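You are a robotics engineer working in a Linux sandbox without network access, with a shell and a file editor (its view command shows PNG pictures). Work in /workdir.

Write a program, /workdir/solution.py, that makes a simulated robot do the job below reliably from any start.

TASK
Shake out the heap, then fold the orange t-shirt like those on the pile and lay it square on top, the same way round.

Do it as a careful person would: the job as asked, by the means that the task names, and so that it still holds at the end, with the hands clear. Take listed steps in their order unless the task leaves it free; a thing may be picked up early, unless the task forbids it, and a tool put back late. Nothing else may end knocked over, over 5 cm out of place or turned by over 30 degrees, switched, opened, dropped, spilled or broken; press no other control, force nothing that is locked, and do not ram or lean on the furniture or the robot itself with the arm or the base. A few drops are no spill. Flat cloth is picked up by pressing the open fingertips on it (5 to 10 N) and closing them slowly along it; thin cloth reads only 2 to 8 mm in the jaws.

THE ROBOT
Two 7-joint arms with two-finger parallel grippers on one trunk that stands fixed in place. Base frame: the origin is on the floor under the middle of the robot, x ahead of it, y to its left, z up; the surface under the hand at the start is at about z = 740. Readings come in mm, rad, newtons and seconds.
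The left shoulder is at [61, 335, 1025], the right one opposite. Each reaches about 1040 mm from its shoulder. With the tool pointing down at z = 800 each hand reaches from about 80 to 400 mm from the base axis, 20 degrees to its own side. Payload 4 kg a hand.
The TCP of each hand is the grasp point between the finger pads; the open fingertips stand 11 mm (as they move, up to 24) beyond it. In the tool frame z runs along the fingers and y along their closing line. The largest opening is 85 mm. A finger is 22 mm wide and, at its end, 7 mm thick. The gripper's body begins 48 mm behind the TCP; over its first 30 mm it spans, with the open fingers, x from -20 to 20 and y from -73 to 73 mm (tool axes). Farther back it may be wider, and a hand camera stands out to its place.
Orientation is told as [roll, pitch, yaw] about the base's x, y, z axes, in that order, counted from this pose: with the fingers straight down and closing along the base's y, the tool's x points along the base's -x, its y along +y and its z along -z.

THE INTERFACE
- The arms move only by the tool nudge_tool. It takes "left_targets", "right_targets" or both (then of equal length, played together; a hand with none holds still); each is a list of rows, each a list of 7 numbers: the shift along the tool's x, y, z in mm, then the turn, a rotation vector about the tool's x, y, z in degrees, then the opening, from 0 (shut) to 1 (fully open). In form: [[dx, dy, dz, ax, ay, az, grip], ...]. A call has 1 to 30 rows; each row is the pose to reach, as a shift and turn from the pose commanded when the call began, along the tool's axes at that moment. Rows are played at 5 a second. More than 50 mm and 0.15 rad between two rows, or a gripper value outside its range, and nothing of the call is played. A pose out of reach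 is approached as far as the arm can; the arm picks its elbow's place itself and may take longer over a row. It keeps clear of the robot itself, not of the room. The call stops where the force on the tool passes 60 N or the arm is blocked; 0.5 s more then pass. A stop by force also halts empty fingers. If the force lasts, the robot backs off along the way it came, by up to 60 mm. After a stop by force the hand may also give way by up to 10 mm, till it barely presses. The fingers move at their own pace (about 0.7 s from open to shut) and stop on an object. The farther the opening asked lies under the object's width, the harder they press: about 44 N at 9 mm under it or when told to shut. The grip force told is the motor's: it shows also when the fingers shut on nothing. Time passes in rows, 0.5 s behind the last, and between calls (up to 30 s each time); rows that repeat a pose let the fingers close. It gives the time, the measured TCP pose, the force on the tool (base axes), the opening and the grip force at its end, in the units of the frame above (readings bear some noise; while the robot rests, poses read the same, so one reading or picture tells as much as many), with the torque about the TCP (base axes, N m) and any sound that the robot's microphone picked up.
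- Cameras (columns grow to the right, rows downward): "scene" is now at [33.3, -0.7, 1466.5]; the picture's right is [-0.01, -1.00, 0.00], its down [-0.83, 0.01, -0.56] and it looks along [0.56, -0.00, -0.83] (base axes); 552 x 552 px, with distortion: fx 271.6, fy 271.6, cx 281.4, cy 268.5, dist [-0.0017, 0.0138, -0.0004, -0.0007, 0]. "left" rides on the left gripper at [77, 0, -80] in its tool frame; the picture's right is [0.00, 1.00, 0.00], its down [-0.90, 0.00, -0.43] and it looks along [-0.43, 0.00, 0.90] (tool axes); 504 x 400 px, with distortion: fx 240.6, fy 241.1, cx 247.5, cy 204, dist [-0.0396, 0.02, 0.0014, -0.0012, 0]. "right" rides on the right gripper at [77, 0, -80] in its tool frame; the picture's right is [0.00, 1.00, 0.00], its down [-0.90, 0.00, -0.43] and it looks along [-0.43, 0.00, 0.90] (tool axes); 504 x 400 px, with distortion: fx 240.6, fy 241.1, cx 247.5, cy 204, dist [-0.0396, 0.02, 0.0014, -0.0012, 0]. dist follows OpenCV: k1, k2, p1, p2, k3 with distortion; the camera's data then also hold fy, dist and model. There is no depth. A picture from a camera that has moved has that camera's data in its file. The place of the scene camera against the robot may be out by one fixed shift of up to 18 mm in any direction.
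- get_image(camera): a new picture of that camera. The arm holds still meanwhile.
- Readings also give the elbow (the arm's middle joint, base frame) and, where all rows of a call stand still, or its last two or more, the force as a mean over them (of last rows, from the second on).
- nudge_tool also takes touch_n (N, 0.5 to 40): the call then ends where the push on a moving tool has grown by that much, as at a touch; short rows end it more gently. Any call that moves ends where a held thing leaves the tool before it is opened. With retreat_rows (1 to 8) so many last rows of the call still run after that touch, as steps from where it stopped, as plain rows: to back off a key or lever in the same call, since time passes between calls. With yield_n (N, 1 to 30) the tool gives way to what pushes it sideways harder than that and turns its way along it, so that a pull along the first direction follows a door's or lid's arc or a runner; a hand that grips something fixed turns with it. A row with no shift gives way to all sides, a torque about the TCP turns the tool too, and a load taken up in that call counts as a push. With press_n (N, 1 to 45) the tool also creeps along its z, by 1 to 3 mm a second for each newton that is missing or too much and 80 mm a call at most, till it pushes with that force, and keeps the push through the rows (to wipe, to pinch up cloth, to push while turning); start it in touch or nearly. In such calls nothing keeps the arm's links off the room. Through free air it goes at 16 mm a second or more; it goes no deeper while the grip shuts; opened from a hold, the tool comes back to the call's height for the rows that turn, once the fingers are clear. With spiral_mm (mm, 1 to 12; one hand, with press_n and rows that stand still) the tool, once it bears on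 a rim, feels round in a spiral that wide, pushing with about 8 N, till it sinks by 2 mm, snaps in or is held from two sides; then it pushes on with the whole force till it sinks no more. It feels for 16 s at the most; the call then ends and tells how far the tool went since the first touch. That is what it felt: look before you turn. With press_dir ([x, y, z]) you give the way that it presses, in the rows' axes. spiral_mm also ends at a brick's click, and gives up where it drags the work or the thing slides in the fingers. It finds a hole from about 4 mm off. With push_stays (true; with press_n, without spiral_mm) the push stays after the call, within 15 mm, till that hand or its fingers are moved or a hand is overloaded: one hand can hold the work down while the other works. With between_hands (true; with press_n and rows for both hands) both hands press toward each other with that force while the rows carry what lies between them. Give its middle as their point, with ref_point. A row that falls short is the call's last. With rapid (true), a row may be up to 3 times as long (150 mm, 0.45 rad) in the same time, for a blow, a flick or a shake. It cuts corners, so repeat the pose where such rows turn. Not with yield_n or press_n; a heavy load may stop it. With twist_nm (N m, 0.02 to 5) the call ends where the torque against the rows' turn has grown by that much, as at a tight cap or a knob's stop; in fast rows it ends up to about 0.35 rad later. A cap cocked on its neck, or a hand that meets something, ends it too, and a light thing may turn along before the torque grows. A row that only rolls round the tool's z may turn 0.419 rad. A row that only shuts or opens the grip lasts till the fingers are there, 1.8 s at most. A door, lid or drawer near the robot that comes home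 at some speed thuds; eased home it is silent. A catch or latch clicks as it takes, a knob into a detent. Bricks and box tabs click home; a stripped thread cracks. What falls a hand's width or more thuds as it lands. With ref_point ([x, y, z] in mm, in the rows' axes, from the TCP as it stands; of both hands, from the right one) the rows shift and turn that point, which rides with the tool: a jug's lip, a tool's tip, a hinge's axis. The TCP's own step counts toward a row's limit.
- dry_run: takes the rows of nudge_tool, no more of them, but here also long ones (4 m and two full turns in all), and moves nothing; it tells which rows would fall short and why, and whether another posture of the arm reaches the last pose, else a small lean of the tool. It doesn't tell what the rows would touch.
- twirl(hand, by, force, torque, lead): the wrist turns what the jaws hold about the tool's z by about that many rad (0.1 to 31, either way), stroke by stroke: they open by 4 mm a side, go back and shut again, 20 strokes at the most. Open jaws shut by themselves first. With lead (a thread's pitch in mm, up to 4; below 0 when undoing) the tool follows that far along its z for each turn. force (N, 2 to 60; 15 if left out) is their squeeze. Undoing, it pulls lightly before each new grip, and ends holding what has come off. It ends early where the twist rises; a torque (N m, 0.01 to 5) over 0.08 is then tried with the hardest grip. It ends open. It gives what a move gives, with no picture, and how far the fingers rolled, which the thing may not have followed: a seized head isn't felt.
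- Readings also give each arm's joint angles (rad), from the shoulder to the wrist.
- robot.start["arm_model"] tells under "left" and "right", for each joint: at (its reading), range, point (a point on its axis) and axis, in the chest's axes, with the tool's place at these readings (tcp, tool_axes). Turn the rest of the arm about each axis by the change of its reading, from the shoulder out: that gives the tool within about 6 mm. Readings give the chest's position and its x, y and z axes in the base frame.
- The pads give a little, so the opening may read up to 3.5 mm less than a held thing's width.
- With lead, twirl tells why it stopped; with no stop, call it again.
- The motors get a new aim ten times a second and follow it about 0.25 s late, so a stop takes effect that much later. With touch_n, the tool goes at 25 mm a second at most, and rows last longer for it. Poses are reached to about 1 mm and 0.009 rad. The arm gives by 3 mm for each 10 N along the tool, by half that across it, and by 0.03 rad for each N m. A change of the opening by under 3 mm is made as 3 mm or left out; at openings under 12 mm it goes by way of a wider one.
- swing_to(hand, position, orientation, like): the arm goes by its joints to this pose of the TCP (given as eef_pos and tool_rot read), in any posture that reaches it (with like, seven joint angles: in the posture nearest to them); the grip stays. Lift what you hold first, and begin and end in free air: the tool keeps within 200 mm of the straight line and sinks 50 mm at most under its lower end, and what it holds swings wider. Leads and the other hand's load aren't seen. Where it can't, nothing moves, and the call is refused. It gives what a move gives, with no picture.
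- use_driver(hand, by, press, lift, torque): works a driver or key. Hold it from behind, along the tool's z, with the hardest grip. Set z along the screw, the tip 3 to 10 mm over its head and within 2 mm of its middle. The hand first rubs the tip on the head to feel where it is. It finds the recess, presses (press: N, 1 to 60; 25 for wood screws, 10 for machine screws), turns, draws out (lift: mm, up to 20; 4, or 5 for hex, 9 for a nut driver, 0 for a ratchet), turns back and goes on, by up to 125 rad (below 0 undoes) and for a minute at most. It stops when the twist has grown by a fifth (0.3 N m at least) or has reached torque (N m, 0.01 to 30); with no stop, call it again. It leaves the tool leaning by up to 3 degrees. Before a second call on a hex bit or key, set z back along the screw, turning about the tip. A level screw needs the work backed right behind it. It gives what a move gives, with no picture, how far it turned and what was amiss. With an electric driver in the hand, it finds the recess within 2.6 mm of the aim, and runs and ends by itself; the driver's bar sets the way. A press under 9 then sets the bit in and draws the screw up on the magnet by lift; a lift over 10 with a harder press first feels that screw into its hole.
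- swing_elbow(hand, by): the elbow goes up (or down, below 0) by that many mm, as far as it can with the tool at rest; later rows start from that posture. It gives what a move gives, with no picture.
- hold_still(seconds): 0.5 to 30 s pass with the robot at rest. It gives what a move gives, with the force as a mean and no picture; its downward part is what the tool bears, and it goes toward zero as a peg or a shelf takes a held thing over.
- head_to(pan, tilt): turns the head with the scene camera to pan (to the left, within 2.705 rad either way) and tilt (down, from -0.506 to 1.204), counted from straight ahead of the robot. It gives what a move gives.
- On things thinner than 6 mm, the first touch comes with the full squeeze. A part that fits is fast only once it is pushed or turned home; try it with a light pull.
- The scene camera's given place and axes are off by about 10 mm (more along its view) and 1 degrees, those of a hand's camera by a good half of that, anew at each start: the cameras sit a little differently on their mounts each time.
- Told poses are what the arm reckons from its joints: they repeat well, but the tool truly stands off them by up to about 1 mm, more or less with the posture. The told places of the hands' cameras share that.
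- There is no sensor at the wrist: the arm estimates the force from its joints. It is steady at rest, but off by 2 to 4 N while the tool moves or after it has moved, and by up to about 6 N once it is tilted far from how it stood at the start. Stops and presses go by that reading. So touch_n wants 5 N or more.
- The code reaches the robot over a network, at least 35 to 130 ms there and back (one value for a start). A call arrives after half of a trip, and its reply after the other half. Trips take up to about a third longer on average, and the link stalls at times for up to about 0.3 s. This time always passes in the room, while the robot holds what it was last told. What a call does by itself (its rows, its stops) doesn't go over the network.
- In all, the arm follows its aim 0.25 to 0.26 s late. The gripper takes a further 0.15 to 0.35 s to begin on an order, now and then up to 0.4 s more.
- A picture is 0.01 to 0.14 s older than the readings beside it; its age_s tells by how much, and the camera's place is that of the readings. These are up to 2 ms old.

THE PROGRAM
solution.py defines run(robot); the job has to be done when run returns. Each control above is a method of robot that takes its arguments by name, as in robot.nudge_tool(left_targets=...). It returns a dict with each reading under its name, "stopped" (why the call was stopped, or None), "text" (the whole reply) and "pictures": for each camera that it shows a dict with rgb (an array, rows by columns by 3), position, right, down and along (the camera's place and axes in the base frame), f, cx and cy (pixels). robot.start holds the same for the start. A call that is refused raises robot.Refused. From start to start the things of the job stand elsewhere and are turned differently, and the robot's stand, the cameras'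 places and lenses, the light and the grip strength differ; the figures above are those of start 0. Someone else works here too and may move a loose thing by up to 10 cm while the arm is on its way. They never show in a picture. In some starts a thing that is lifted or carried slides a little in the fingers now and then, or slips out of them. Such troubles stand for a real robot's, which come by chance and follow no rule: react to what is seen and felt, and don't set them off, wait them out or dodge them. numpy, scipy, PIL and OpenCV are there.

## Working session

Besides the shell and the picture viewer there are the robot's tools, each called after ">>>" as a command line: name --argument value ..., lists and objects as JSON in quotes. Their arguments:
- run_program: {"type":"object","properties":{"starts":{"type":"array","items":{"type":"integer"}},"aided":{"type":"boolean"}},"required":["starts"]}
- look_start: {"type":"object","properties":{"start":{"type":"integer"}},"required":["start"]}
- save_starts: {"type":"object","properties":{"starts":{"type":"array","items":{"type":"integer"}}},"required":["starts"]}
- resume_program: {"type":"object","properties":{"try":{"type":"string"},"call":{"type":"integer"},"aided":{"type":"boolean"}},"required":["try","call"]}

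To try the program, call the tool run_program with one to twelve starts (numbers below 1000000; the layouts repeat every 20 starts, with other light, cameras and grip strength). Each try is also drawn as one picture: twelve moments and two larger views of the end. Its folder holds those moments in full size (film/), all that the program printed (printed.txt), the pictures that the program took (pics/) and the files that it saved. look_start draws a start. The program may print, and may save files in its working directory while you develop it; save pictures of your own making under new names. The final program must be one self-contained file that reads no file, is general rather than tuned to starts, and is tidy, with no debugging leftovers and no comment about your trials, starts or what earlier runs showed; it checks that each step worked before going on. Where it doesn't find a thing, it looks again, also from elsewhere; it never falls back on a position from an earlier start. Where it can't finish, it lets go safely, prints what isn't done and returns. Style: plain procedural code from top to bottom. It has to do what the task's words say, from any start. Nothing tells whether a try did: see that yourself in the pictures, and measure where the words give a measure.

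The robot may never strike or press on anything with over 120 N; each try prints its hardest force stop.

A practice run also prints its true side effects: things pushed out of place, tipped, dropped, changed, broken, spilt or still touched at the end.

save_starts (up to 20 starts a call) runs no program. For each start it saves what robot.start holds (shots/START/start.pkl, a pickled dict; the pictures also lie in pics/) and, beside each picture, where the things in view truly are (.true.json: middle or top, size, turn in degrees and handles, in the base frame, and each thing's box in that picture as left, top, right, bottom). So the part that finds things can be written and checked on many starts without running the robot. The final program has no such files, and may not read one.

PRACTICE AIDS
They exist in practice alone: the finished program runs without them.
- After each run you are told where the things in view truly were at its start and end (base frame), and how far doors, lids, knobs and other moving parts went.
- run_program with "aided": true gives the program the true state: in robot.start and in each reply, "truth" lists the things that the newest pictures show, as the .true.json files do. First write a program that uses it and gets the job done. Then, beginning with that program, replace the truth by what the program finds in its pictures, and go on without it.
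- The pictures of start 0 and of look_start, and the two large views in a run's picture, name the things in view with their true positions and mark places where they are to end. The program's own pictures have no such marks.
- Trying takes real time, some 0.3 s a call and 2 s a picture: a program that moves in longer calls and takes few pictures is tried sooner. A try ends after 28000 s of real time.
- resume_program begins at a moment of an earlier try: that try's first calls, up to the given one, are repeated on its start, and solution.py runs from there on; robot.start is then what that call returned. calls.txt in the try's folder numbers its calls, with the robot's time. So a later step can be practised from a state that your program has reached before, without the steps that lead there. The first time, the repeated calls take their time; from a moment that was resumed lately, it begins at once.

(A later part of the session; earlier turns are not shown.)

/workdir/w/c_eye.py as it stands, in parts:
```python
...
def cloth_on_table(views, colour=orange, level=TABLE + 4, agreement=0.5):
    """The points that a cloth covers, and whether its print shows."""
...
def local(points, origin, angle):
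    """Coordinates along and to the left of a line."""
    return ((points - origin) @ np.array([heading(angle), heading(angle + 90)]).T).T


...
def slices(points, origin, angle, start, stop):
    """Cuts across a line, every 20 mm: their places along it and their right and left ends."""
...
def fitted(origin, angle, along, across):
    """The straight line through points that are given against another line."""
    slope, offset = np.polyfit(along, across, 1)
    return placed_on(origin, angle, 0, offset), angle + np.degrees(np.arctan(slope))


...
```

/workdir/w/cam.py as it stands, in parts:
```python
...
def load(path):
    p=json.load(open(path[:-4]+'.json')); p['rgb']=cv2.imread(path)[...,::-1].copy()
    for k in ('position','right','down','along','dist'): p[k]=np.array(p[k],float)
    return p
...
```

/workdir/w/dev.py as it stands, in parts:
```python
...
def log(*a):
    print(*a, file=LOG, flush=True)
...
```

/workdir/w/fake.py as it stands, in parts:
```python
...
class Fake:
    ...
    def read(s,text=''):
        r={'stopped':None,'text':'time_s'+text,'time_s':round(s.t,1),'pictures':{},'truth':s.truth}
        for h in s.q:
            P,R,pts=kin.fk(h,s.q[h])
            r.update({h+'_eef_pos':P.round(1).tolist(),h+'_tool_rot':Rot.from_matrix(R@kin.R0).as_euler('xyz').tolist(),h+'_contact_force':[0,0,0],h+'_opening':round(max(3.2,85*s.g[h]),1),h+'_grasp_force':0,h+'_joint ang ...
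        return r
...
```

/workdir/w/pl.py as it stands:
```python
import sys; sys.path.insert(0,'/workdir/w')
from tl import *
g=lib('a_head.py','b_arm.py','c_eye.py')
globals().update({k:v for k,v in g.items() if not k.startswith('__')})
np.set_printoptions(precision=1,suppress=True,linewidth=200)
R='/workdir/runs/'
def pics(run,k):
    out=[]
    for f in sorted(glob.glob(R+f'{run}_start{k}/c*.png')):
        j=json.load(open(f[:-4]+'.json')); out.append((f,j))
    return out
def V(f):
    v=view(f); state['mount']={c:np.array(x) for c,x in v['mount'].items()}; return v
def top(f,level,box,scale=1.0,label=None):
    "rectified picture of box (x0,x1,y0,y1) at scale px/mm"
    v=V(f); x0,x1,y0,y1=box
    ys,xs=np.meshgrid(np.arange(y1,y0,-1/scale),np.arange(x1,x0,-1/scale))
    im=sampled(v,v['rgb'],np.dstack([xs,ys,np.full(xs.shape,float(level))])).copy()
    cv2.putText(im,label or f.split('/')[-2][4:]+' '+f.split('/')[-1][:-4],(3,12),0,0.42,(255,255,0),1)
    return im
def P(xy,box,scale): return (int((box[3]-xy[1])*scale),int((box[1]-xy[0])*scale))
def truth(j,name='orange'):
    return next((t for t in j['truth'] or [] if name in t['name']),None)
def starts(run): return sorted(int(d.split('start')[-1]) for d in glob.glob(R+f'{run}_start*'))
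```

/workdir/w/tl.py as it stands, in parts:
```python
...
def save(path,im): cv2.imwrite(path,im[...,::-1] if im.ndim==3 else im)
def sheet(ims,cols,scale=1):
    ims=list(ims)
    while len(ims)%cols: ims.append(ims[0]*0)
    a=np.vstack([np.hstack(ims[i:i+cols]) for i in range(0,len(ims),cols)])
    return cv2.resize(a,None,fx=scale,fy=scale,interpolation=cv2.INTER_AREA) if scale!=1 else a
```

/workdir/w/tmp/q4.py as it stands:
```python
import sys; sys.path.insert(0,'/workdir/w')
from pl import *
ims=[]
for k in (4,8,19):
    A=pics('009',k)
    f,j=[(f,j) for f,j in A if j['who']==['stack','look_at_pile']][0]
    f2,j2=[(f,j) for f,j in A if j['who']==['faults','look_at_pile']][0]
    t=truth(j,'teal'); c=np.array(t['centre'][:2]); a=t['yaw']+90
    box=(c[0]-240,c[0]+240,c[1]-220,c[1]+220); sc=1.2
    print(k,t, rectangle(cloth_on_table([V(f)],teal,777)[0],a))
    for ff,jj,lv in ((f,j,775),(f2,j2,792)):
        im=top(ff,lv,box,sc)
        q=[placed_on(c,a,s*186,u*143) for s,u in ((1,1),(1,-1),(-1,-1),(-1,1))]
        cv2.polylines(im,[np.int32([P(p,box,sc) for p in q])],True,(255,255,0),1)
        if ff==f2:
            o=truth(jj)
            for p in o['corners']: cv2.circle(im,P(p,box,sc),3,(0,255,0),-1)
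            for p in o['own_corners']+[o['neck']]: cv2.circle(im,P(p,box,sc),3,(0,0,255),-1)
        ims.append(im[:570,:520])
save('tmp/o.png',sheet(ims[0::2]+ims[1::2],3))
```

View /workdir/w/tmp/o.png

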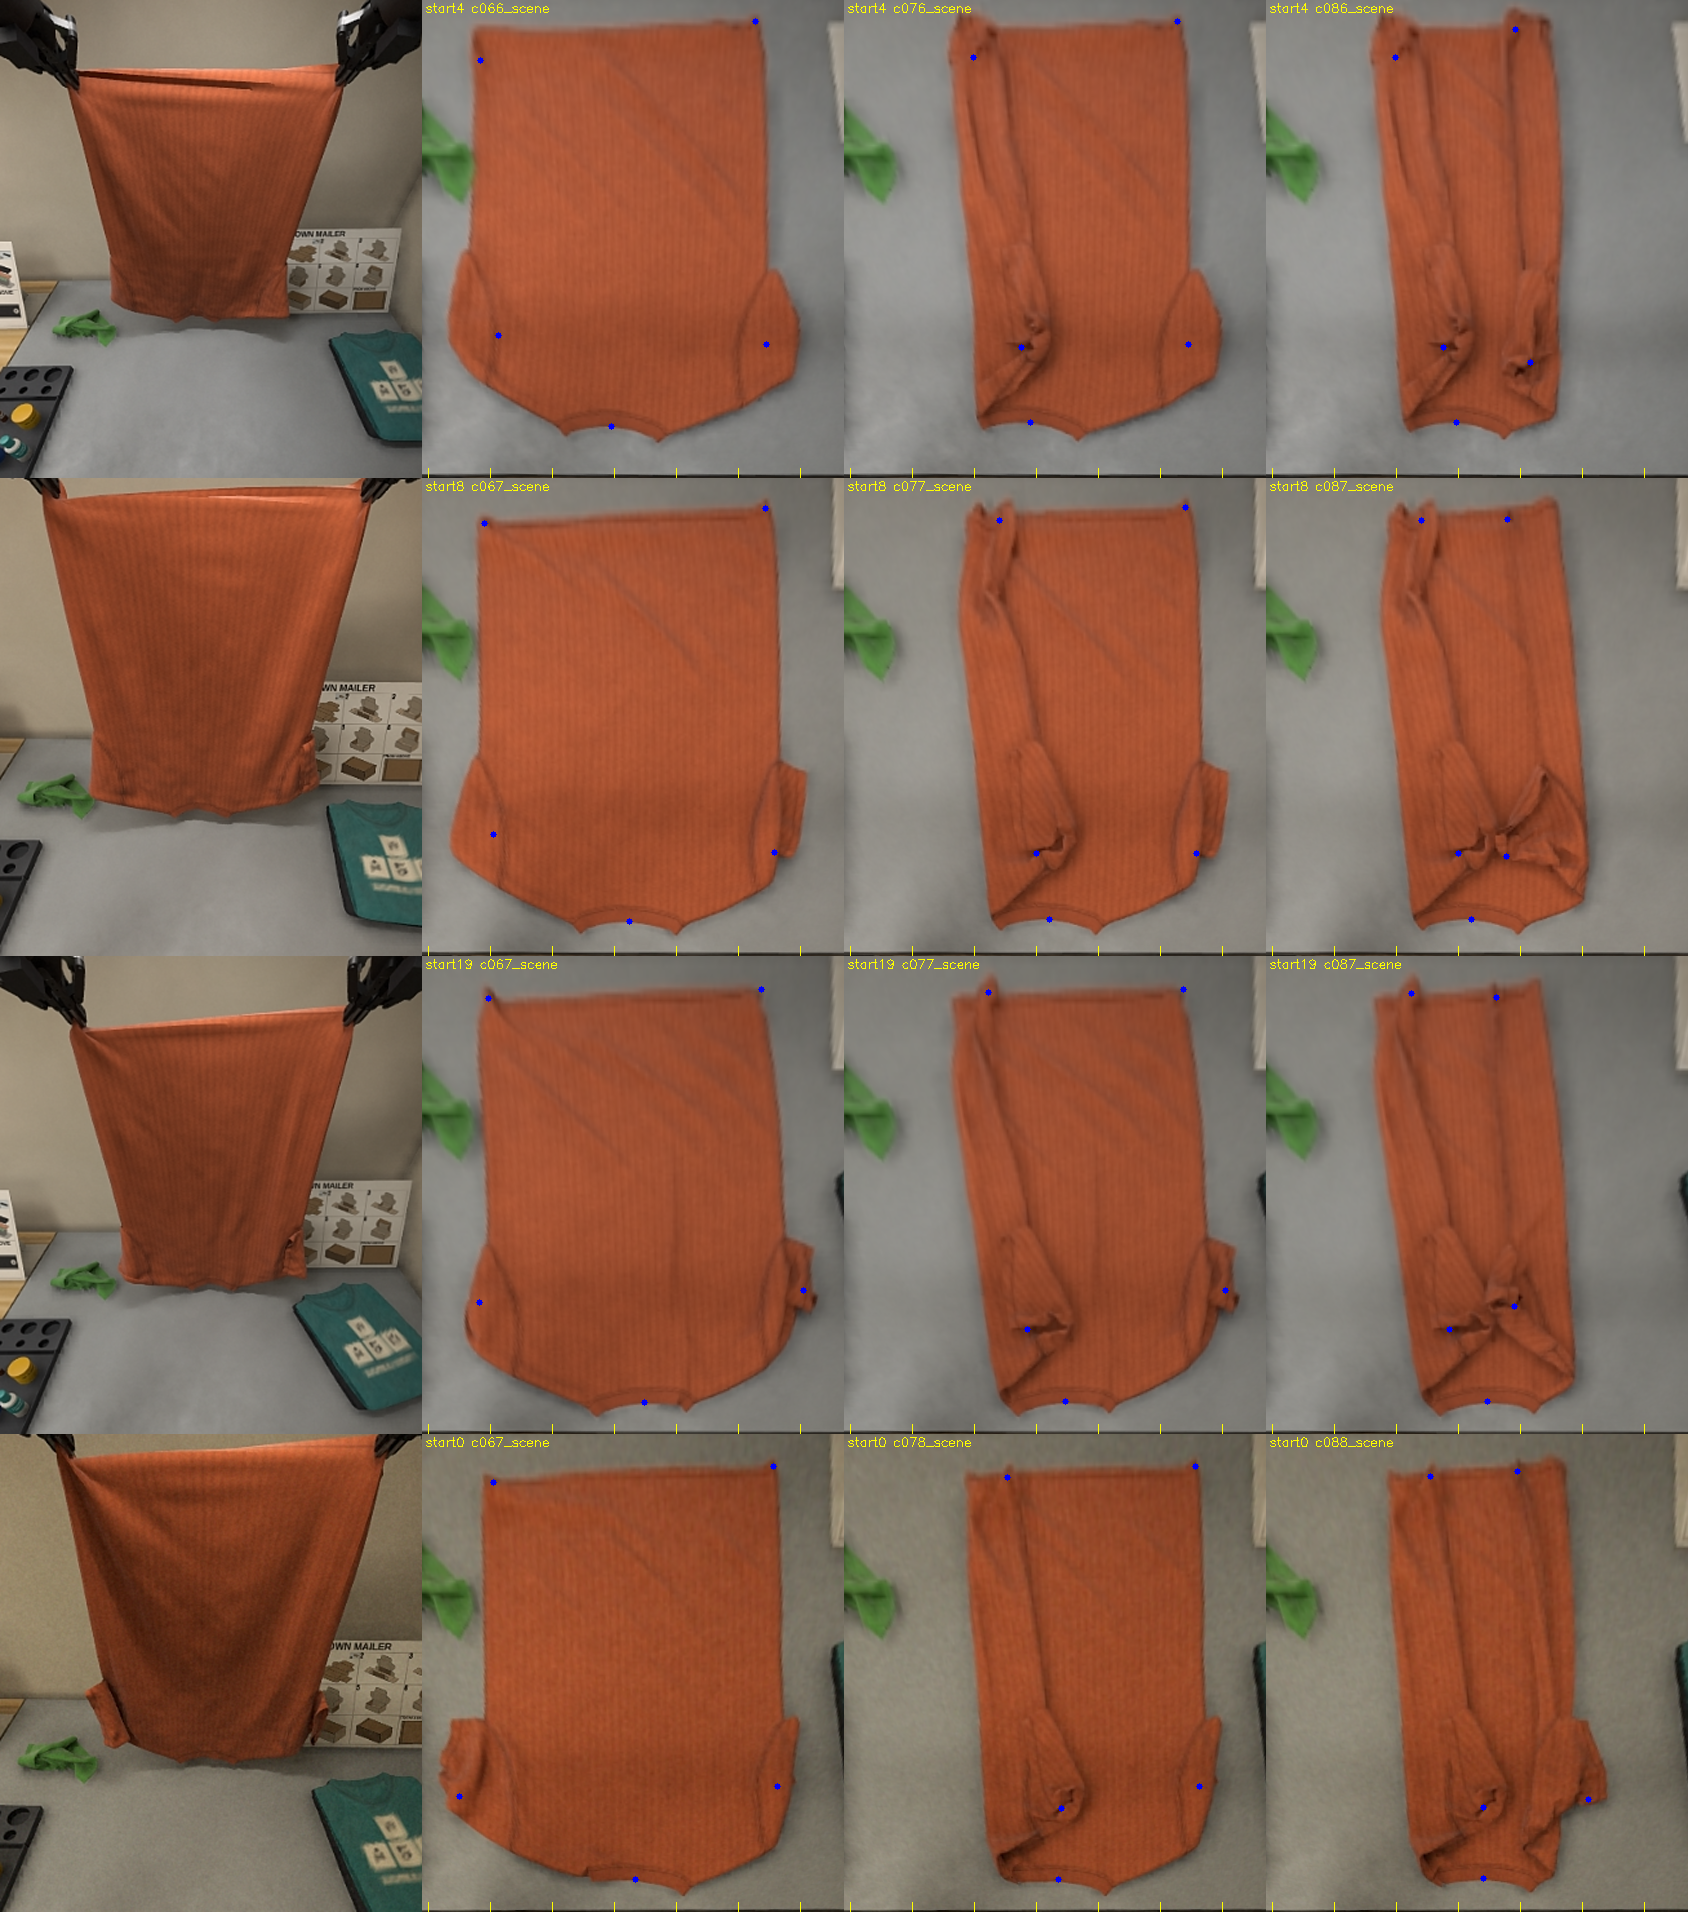

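```bash
cd /workdir/w; sed -i "s/t=truth(j,'teal');/t=next(truth(jj,'teal') for _,jj in A if truth(jj,'teal'));/" tmp/q4.py; sed -i "s/o=truth(jj)/o=truth(jj) or truth(A[-1][1])/" tmp/q4.py; python tmp/q4.py
```

```text
4 {'name': 'folded teal t-shirt', 'centre': [485.0, -545.0, 769.0], 'size': [286.0, 372.0, 20.0], 'yaw': -87.0, 'tilt': 0, 'foot_top_z': [760.0, 779.0]} (array([ 484.6, -546.4]), np.float64(2.30212337754675), np.float64(349.9283644929443), np.float64(274.4218683799097))
8 {'name': 'folded teal t-shirt', 'centre': [506.0, -469.0, 769.0], 'size': [286.0, 372.0, 20.0], 'yaw': -94.0, 'tilt': 0, 'foot_top_z': [760.0, 779.0]} (array([ 504.5, -468.6]), np.float64(-3.729495996837248), np.float64(351.0861992995609), np.float64(270.9312148441353))
19 {'name': 'folded teal t-shirt', 'centre': [484.0, -431.0, 769.0], 'size': [286.0, 372.0, 20.0], 'yaw': -71.0, 'tilt': 0, 'foot_top_z': [760.0, 779.0]} (array([ 477.8, -433. ]), np.float64(18.65201207934975), np.float64(354.69239377699375), np.float64(272.2857340810762))
```

View /workdir/w/tmp/o.png

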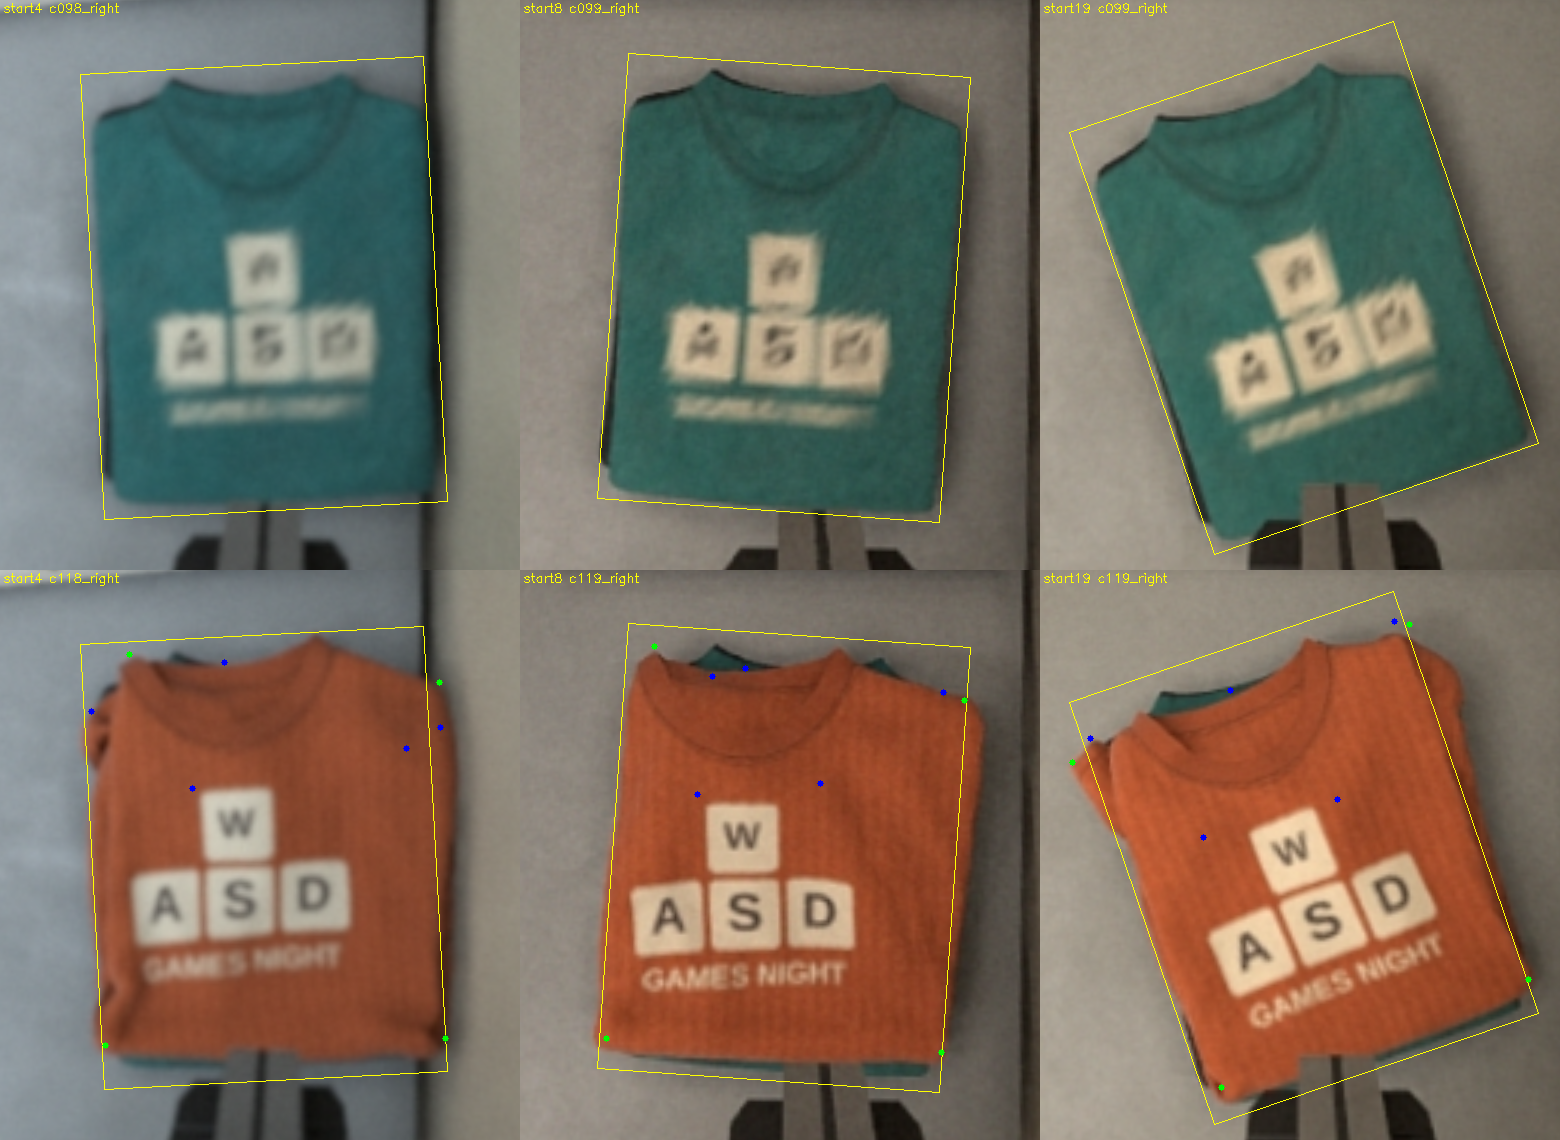

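```bash
cd /workdir/w; cat > tmp/q5.py <<'E'
import sys; sys.path.insert(0,'/workdir/w')
from pl import *
run=sys.argv[1]; ks=[int(a) for a in sys.argv[2:]] or starts(run)
rows=[]
box=(180,950,-400,410); sc=0.36
for k in ks:
    A=pics(run,k)
    H=[i for i,(f,j) in enumerate(A) if 'hold_up' in j['who']]
    S=[f for f,j in A[:H[-1]] if j['who']==['survey'] and 'scene' in f][-1]
    F=[f for f,j in A[H[-1]:] if j['who']==['survey'] and 'scene' in f][0]
    ims=[top(S,745,box,sc),top(F,745,box,sc)]
    h,w=ims[0].shape[:2]
    rows+=[ims[0],cv2.resize(V(A[H[-1]][0])['rgb'][60:400,110:450],(w,h),interpolation=cv2.INTER_CUBIC),ims[1]]
save('/workdir/w/tmp/o.png',sheet(rows,6))
E
python tmp/q5.py 009
```

```text
(no output)
```

View /workdir/w/tmp/o.png

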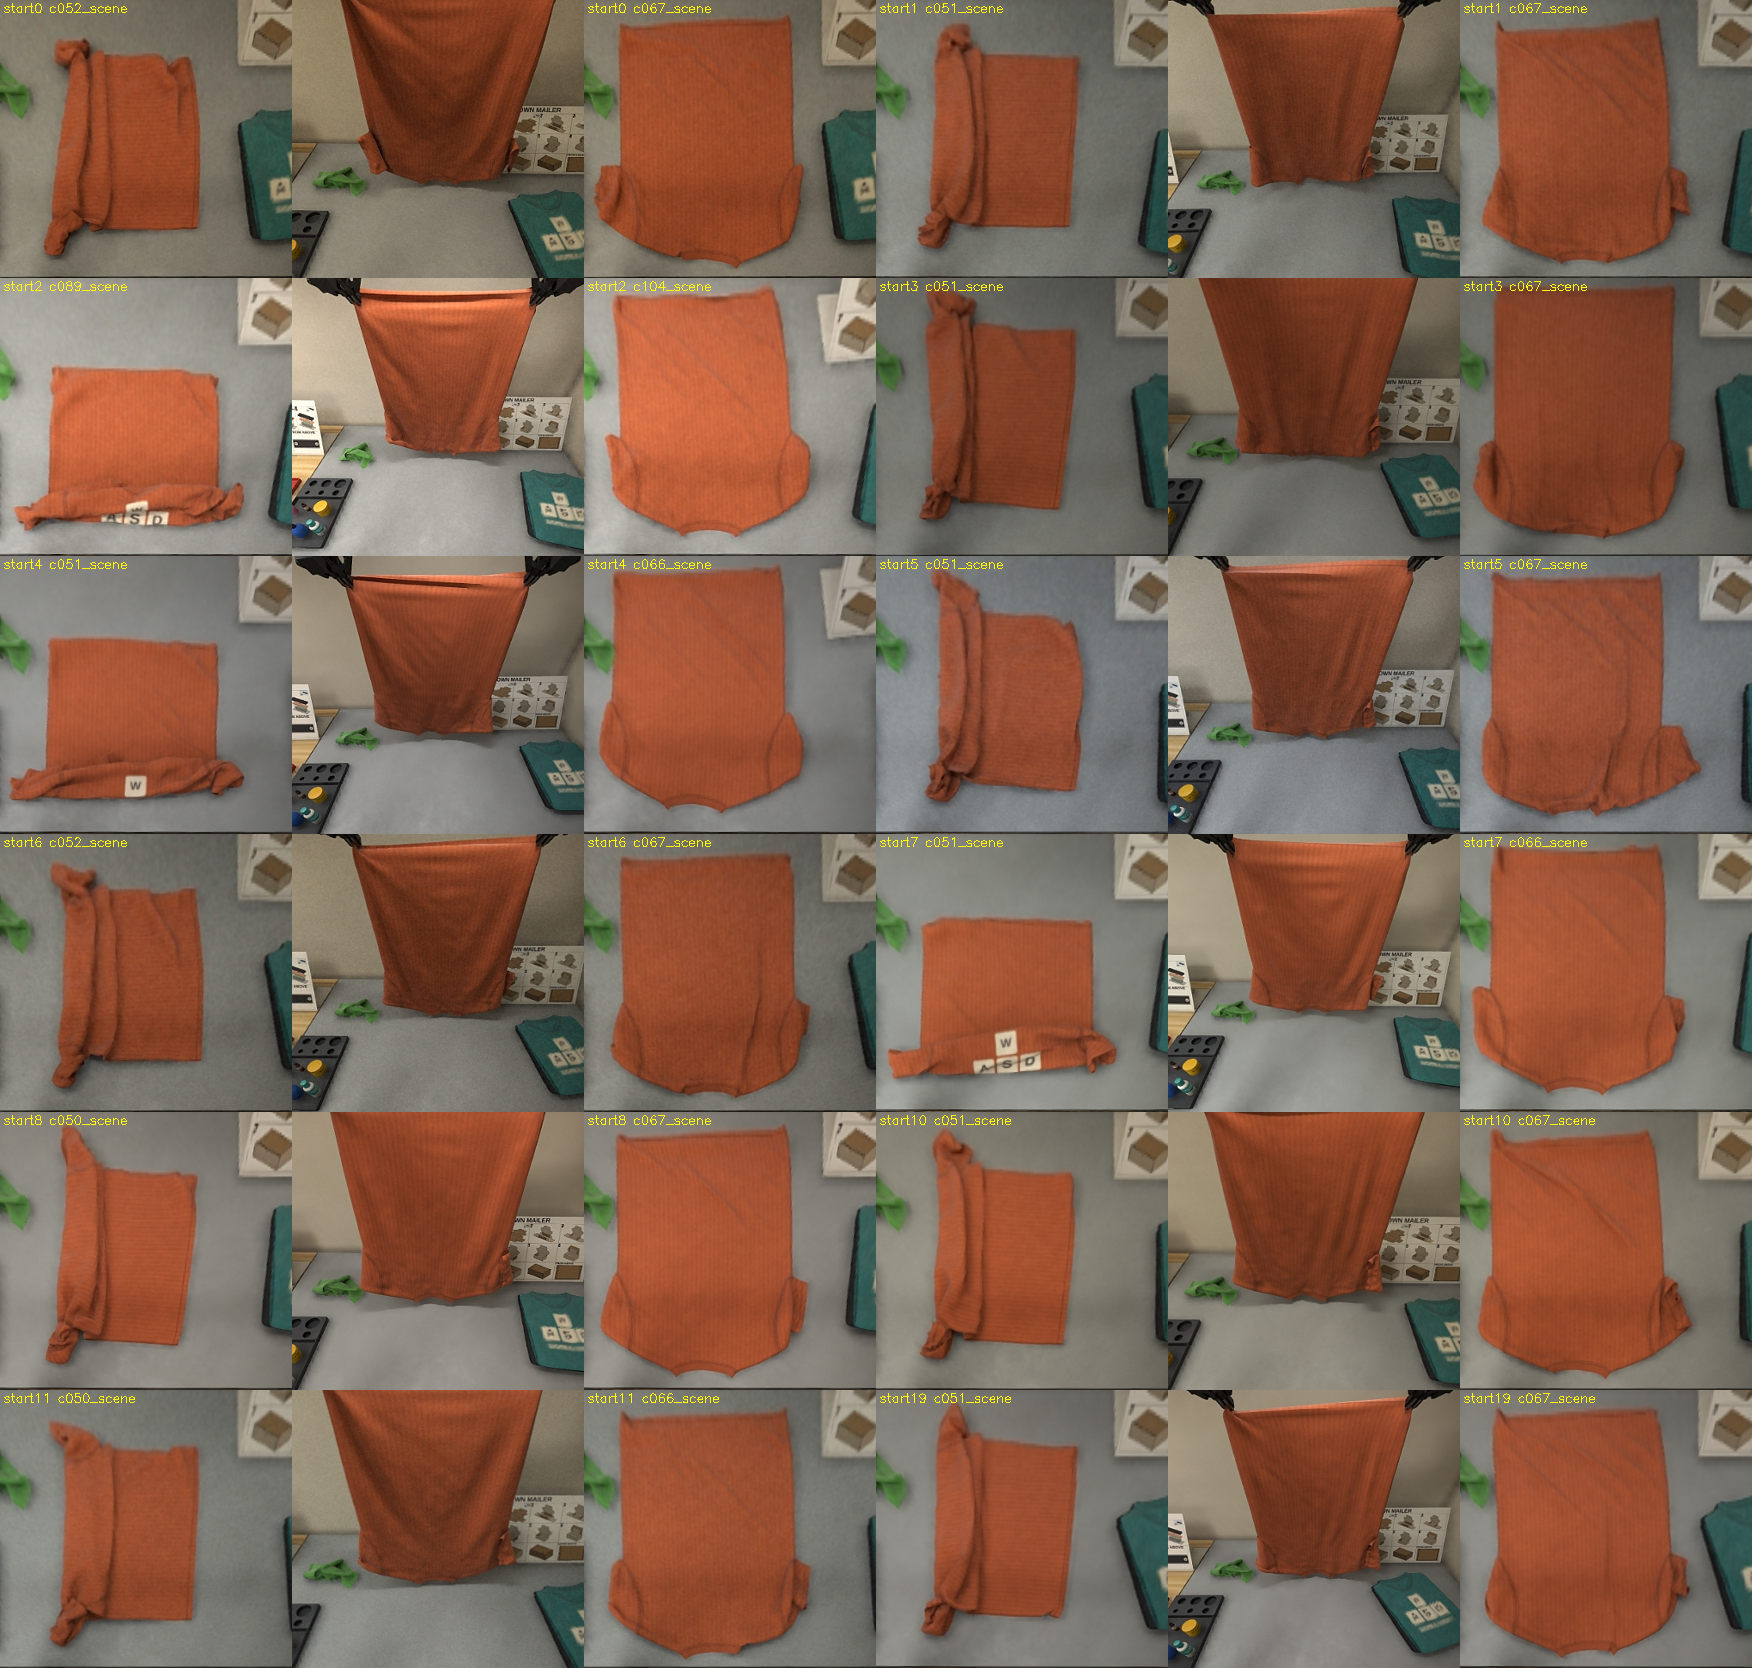

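```bash
cd /workdir/w; cat > tmp/q6.py <<'E'
import sys,re; sys.path.insert(0,'/workdir/w')
from pl import *
run=sys.argv[1]
for k in starts(run):
    A=pics(run,k); L=open(R+f'{run}_start{k}/log.txt').read()
    F=re.findall(r'> fold_side\((\w+), <.*?>, \[\s*(\S+)\s+(\S+?)\s*\], (\S+)\)\n.*\n  > pinch\(\{\w+: \[(.*?)\], \w+: \[(.*?)\].*\n.*\n#(\d+) .*?o([\d.]+) g.*?o([\d.]+) g',L)
    for hand,ox,oy,a,p1,p2,n,o1,o2 in F:
        S=[f for f,j in A if j['who']==['survey'] and int(f.split('/c')[-1][:3])>int(n)][:3]
        if len(S)<3: continue
        pts,_=cloth_on_table([V(f) for f in S],level=746)
        o=np.array([float(ox),float(oy)]); a=float(a); s=1 if hand=='left' else -1
        al,ac=local(pts,o,a); x0=al.min()
        prof=[(s*ac[abs(al-x0-d)<5]).max() for d in (50,80,130,200,270,350,450,550,620)]
        near=local(np.array(p2.split(),float)[:2],o,a)
        print(k,hand[0],np.round(prof).astype(int),'near pinch',int(near[0]-x0),int(s*near[1]),'open',o1,o2)
E
python tmp/q6.py 009
```

```text
0 l [-33 -24 -17 -14 -13 -10  -1   2   3] near pinch 136 156 open 2.9 2.4
0 r [-35 -29  20  48  15  12  18  19  19] near pinch 85 66 open 4.0 3.5
1 l [-19 -16  -9  -8  -6  -3   5   9   3] near pinch 128 149 open 3.7 3.9
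1 r [-23 -15 -14  -7  -3   4   9  11  13] near pinch 125 119 open 3.9 3.9
2 l [-23 -23 -21 -20 -15  -5   0   4  -1] near pinch 150 124 open 3.6 7.2
2 r [-26 -16   1   7   7  17  24  18  15] near pinch 95 90 open 5.5 4.0
3 l [-16 -12  -4   3   5  17  20  18  14] near pinch 127 140 open 4.0 3.5
4 l [-35 -33 -31 -31 -25 -17  -9  -1   7] near pinch 149 119 open 3.5 6.5
4 r [-26 -24 -18 -15  -7   3   8   9   5] near pinch 90 94 open 4.1 4.9
5 l [-25 -20 -18 -15 -10  -5   2   5   2] near pinch 109 105 open 3.6 4.0
5 r [-16 -17 -11  -4  -4   1   5   9  11] near pinch 125 167 open 3.3 4.3
6 l [-36 -31 -33 -36 -31 -26 -17  -4   1] near pinch 133 121 open 3.1 5.3
6 r [-32 -21  27  55   9  14  16  12   8] near pinch 91 54 open 4.5 3.6
7 l [-31 -25 -23 -21 -15  -7  -1   1  -3] near pinch 123 124 open 4.3 3.7
7 r [-35 -24 -15 -11  -6   3   7   9  11] near pinch 124 109 open 1.6 3.1
8 l [-30 -30 -21 -16 -15  -7   2   6  -3] near pinch 127 138 open 3.9 3.9
8 r [15 25 28 27 20 21 20 15 12] near pinch 116 96 open 3.1 2.3
10 l [-27 -18 -10  -7  -1   6  15  19  14] near pinch 140 136 open 3.6 3.2
10 r [-26 -18  -9   0   5   9  12  10   5] near pinch 115 140 open 4.1 4.8
11 l [-33 -28 -29 -26 -18  -9  -5   2  -3] near pinch 143 134 open 3.1 6.4
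11 r [-4  0  2  4  5  8  6  6  2] near pinch 127 92 open 4.8 3.9
19 l [-20 -14  -4  -3   2   6  11  18   7] near pinch 126 140 open 4.0 2.9
19 r [-17 -11  -8  -5  -4   2   6   6   5] near pinch 154 119 open 6.4 4.8
```

```bash
cd /workdir/w; grep -h -B1 "take_crease<stack |l" ../runs/009_start*/log.txt | grep rectangle; grep -A8 "fold_side(right" ../runs/009_start3/log.txt | cut -c1-220; python - <<'E'
import json,glob,numpy as np
for d in sorted(glob.glob('/workdir/runs/00[5-9]_start*')):
    seen={}
    for f in sorted(glob.glob(d+'/c*.json')):
        for t in json.load(open(f)).get('truth') or []:
            if 'orange' in t['name'] or 'centre' not in t: continue
            c=np.array(t['centre'])
            if t['name'] in seen and np.linalg.norm(c-seen[t['name']])>12: print(d[-12:],f[-16:],t['name'],seen[t['name']],c)
            seen[t['name']]=c
E
cat > tmp/n1.py <<'E'
import sys; sys.path.insert(0,'/workdir/w')
from pl import *
out=[]
for run in ('009',):
  for k in starts(run):
    A=pics(run,k)
    H=[i for i,(f,j) in enumerate(A) if 'hold_up' in j['who']]
    S=[(f,j) for f,j in A[H[-1]:] if j['who']==['survey']][:3]
    pts,_=cloth_on_table([V(f) for f,j in S]); out.append((k,pts,np.array(truth(S[2][1])['neck'][:2]),S[0][0],S[1][0]))
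pickle.dump(out,open('tmp/flats.pkl','wb'))
ims=[]
for k,pts,n,f,f2 in out:
    box=(200,520,n[1]-370,n[1]+370)
    im=top(f.replace(f[-13:],'c%03d_scene.png'%(int(f[-12:-9])+2)),744,box,0.75)[:240,:555]
    m=np.zeros(im.shape[:2],np.uint8)
    for p in pts[pts[:,0]<520]: cv2.circle(m,P(p,box,0.75),1,1,-1)
    cv2.drawContours(im,cv2.findContours(m,cv2.RETR_EXTERNAL,cv2.CHAIN_APPROX_NONE)[0],-1,(0,255,0),1)
    cv2.circle(im,P(n,box,0.75),3,(0,0,255),-1); ims.append(im)
save('tmp/o.png',sheet(ims,3))
E
python tmp/n1.py
```

```text
  < rectangle = ([393.2  44.7], 4.0, 352.7, 278.1)
  < rectangle = ([382.1  64.4], 6.3, 344.7, 295.7)
  < rectangle = ([754.2  69.2], 5.6, 300.3, 279.8)
  < rectangle = ([373.9  48.2], 8.4, 336.8, 287.1)
  < rectangle = ([414.   69.1], 0.2, 340.4, 286.0)
  < rectangle = ([381.6  71.7], 1.3, 333.3, 288.2)
  < rectangle = ([379.7  40.6], 4.9, 333.1, 297.4)
  > fold_side(right, <64043 pts [ 226. -210.]..[906. 224.]>, [901.8 -56.1], 1.4)
#79 [161.9|2867] fold_side |l [347, -28, 947, 1, -25, -88] F[-1, 0, 0] o42.0 g0 |r [871, -169, 948, 28, 0, 1] F[0, 1, 0] o42.5 g0 rows 9 J[0.3,0.3,-0.4] [0.3,1.1,0.3]
  > pinch({right: [ 869.2 -168.2  774.2   28.     0.7    1.4    0.5], left: [ 349.  -178.6  778.2    0.6  -26.   -88.6    0.5]}, {right: [-0.  1.], left: [1. 0.]})
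#80 [163.6|2883] pinch<fold_side |l [350, -178, 777, 1, -25, -88] F[1, -1, -1] o42.0 g0 |r [870, -169, 772, 28, 0, 1] F[-1, 0, 0] o42.5 g0 rows 5 J[0.7,0.8,-0.3] [0.3,1.2,0.3]
#81 [167.2|2947] pinch<fold_side |l [372, -178, 768, 1, -26, -88] F[-1, -1, 8] o0.0 g30 |r [871, -148, 765, 29, 1, 2] F[-1, -1, 6] o3.5 g12 rows 10 J[0.7,0.9,-0.3] [0.4,1.2,0.3]
  TROUBLE in pinch: a pinch caught no cloth
#82 [169.0|2971] let_go |l [371, -178, 768, 1, -26, -88] F[-1, -1, 0] o42.5 g0 |r [871, -148, 764, 29, 1, 2] F[0, 0, -1] o42.9 g0 rows 1 J[0.7,0.9,-0.3] [0.4,1.2,0.3]
mount {'left': array([ -0.8,   2.1, -14.7,   0.1,   0.3,  -0.8]), 'right': array([-3.5,  8. , -8.8, -1.1,  0.2,  0.1]), 'scene': array([15.8, 29.7, 11. ,  0.7, -0.1,  0.1])} pile ([ 488.7 -453.4], 9.1, 355.0, 276.7) 782.
s/006_start6 /c011_scene.json green cloth [704. 451. 757.] [ 311.  280. 1248.]
s/008_start1 /c148_right.json green cloth [705. 453. 758.] [703. 493. 755.]
```

View /workdir/w/tmp/o.png

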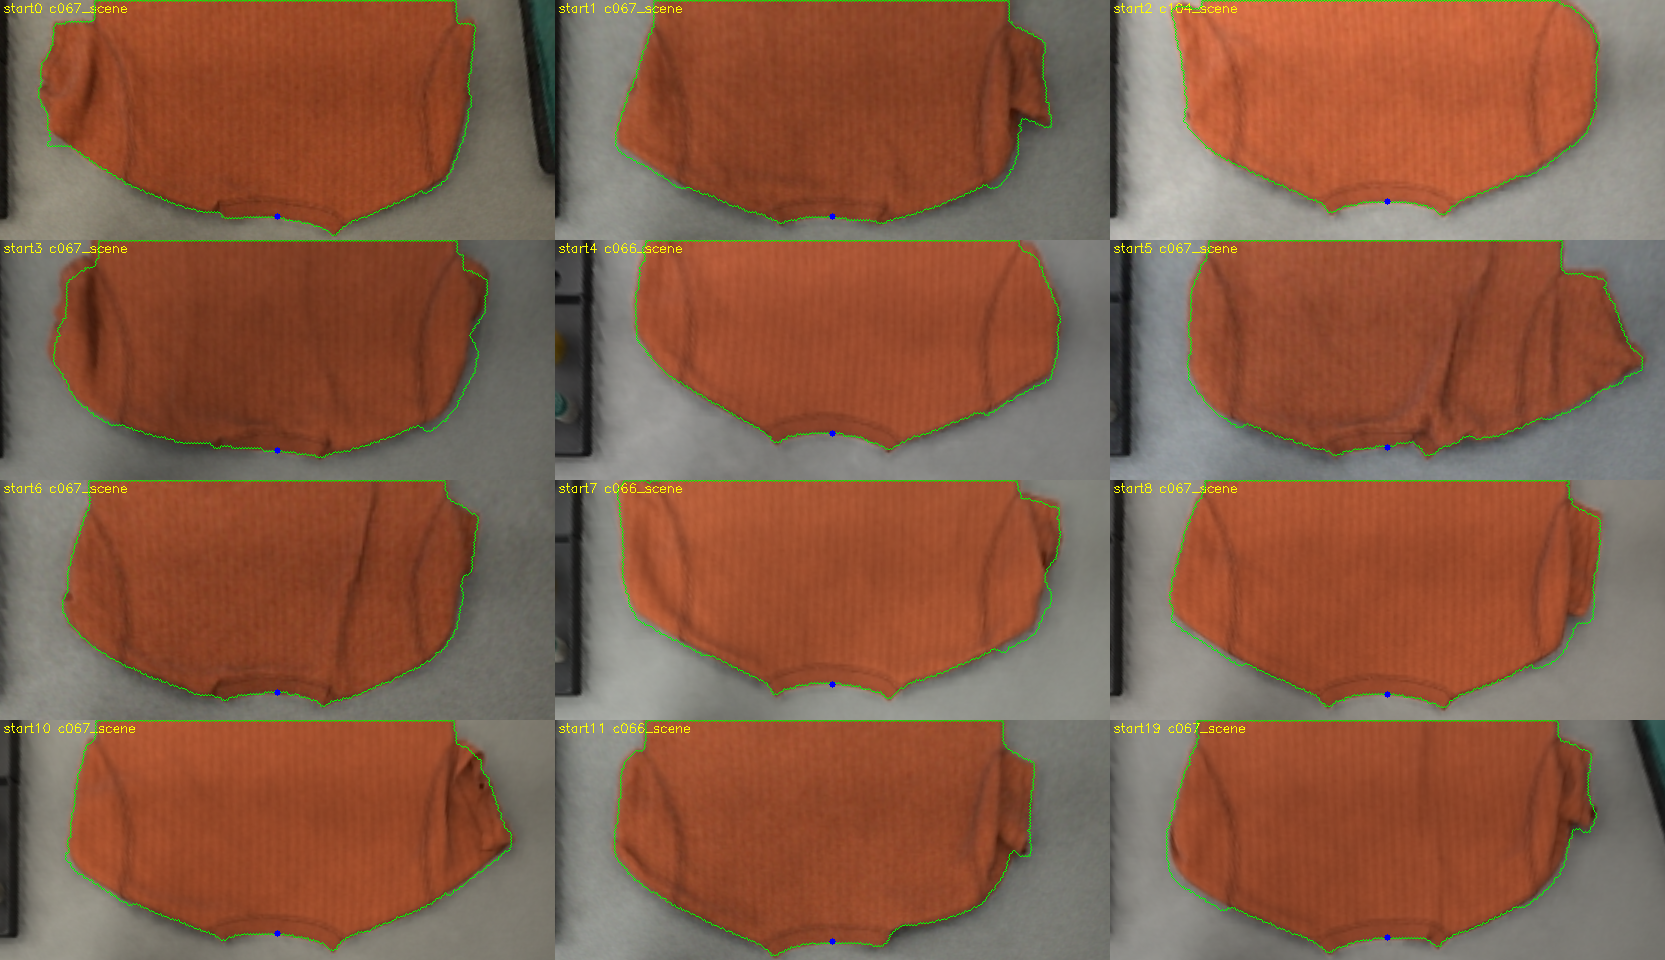

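```bash
cd /workdir/w; cat > tmp/n2.py <<'E'
import sys; sys.path.insert(0,'/workdir/w')
from pl import *
for k,pts,n,f,f2 in pickle.load(open('tmp/flats.pkl','rb')):
    x0=pts[:,0].min()
    pl_,r,l=slices(pts,np.array([x0,0.]),0,300,620)
    o,a=fitted(np.array([x0,0.]),0,pl_,(r+l)/2)
    al,ac=local(pts,o,a)
    ys=np.arange(-200,201,2.); prof=np.array([al[abs(ac-y)<3].min() for y in ys])
    res=[]
    for reach,trend in ((110,True),(140,False),(140,True),(100,False)):
        d=np.arange(0,reach,2.); sc=[]
        cs=np.arange(-50,51,2.)
        for c in cs:
            e=np.interp(c+d,ys,prof)-np.interp(c-d,ys,prof)
            if trend: e=e-d*(e@d)/(d@d)
            sc.append(abs(e).mean())
        res.append(cs[np.argmin(sc)])
    # template
    d=np.arange(-130,131,2.); T=np.where(abs(d)<75,16*(1-(d/75)**2),(abs(d)-75)*0.42)
    sc=[]
    for c in cs:
        e=np.interp(c+d,ys,prof); A=np.c_[T,d,d*0+1]; co,rs=np.linalg.lstsq(A,e,rcond=None)[:2]; sc.append(rs[0] if co[0]>0 else 1e9)
    res.append(cs[np.argmin(sc)])
    t=local(n,o,a)[1]
    print(k,'angle %.1f'%a,'true off %.0f'%t,np.round(np.array(res)-t),'width',np.round((l-r)[[0,5,10,15]]))
E
python tmp/n2.py
```

```text
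0 angle 0.8 true off 0 [  2. -26.   8. -50.  12.] width [480. 476. 480. 480.]
1 angle 2.9 true off 15 [  3. -21.   3. -59.   1.] width [472. 476. 472. 462.]
2 angle 3.5 true off 9 [  1. -17.  -1. -59.   1.] width [472. 468. 464. 464.]
3 angle -1.5 true off -7 [ 37.   1.  39. -25.  49.] width [478. 478. 484. 486.]
4 angle -0.3 true off 9 [  1. -13.   1.   9.   1.] width [482. 474. 470. 466.]
5 angle -0.8 true off -6 [ 4. 12.  6. 56.  4.] width [468. 470. 470. 466.]
6 angle 0.7 true off -10 [ 4. -4.  6. 10.  8.] width [474. 474. 478. 478.]
7 angle -0.2 true off 6 [-0. -4. -0. -0. -0.] width [482. 482. 480. 478.]
8 angle 0.6 true off 3 [3. 1. 3. 5. 3.] width [484. 482. 482. 482.]
10 angle 2.3 true off 9 [  3. -23.   5. -59.   5.] width [476. 472. 468. 464.]
11 angle 1.8 true off -2 [ 8. 14.  8. 12.  6.] width [474. 476. 480. 472.]
19 angle 3.9 true off 7 [5. 3. 5. 5. 3.] width [480. 476. 478. 468.]
```

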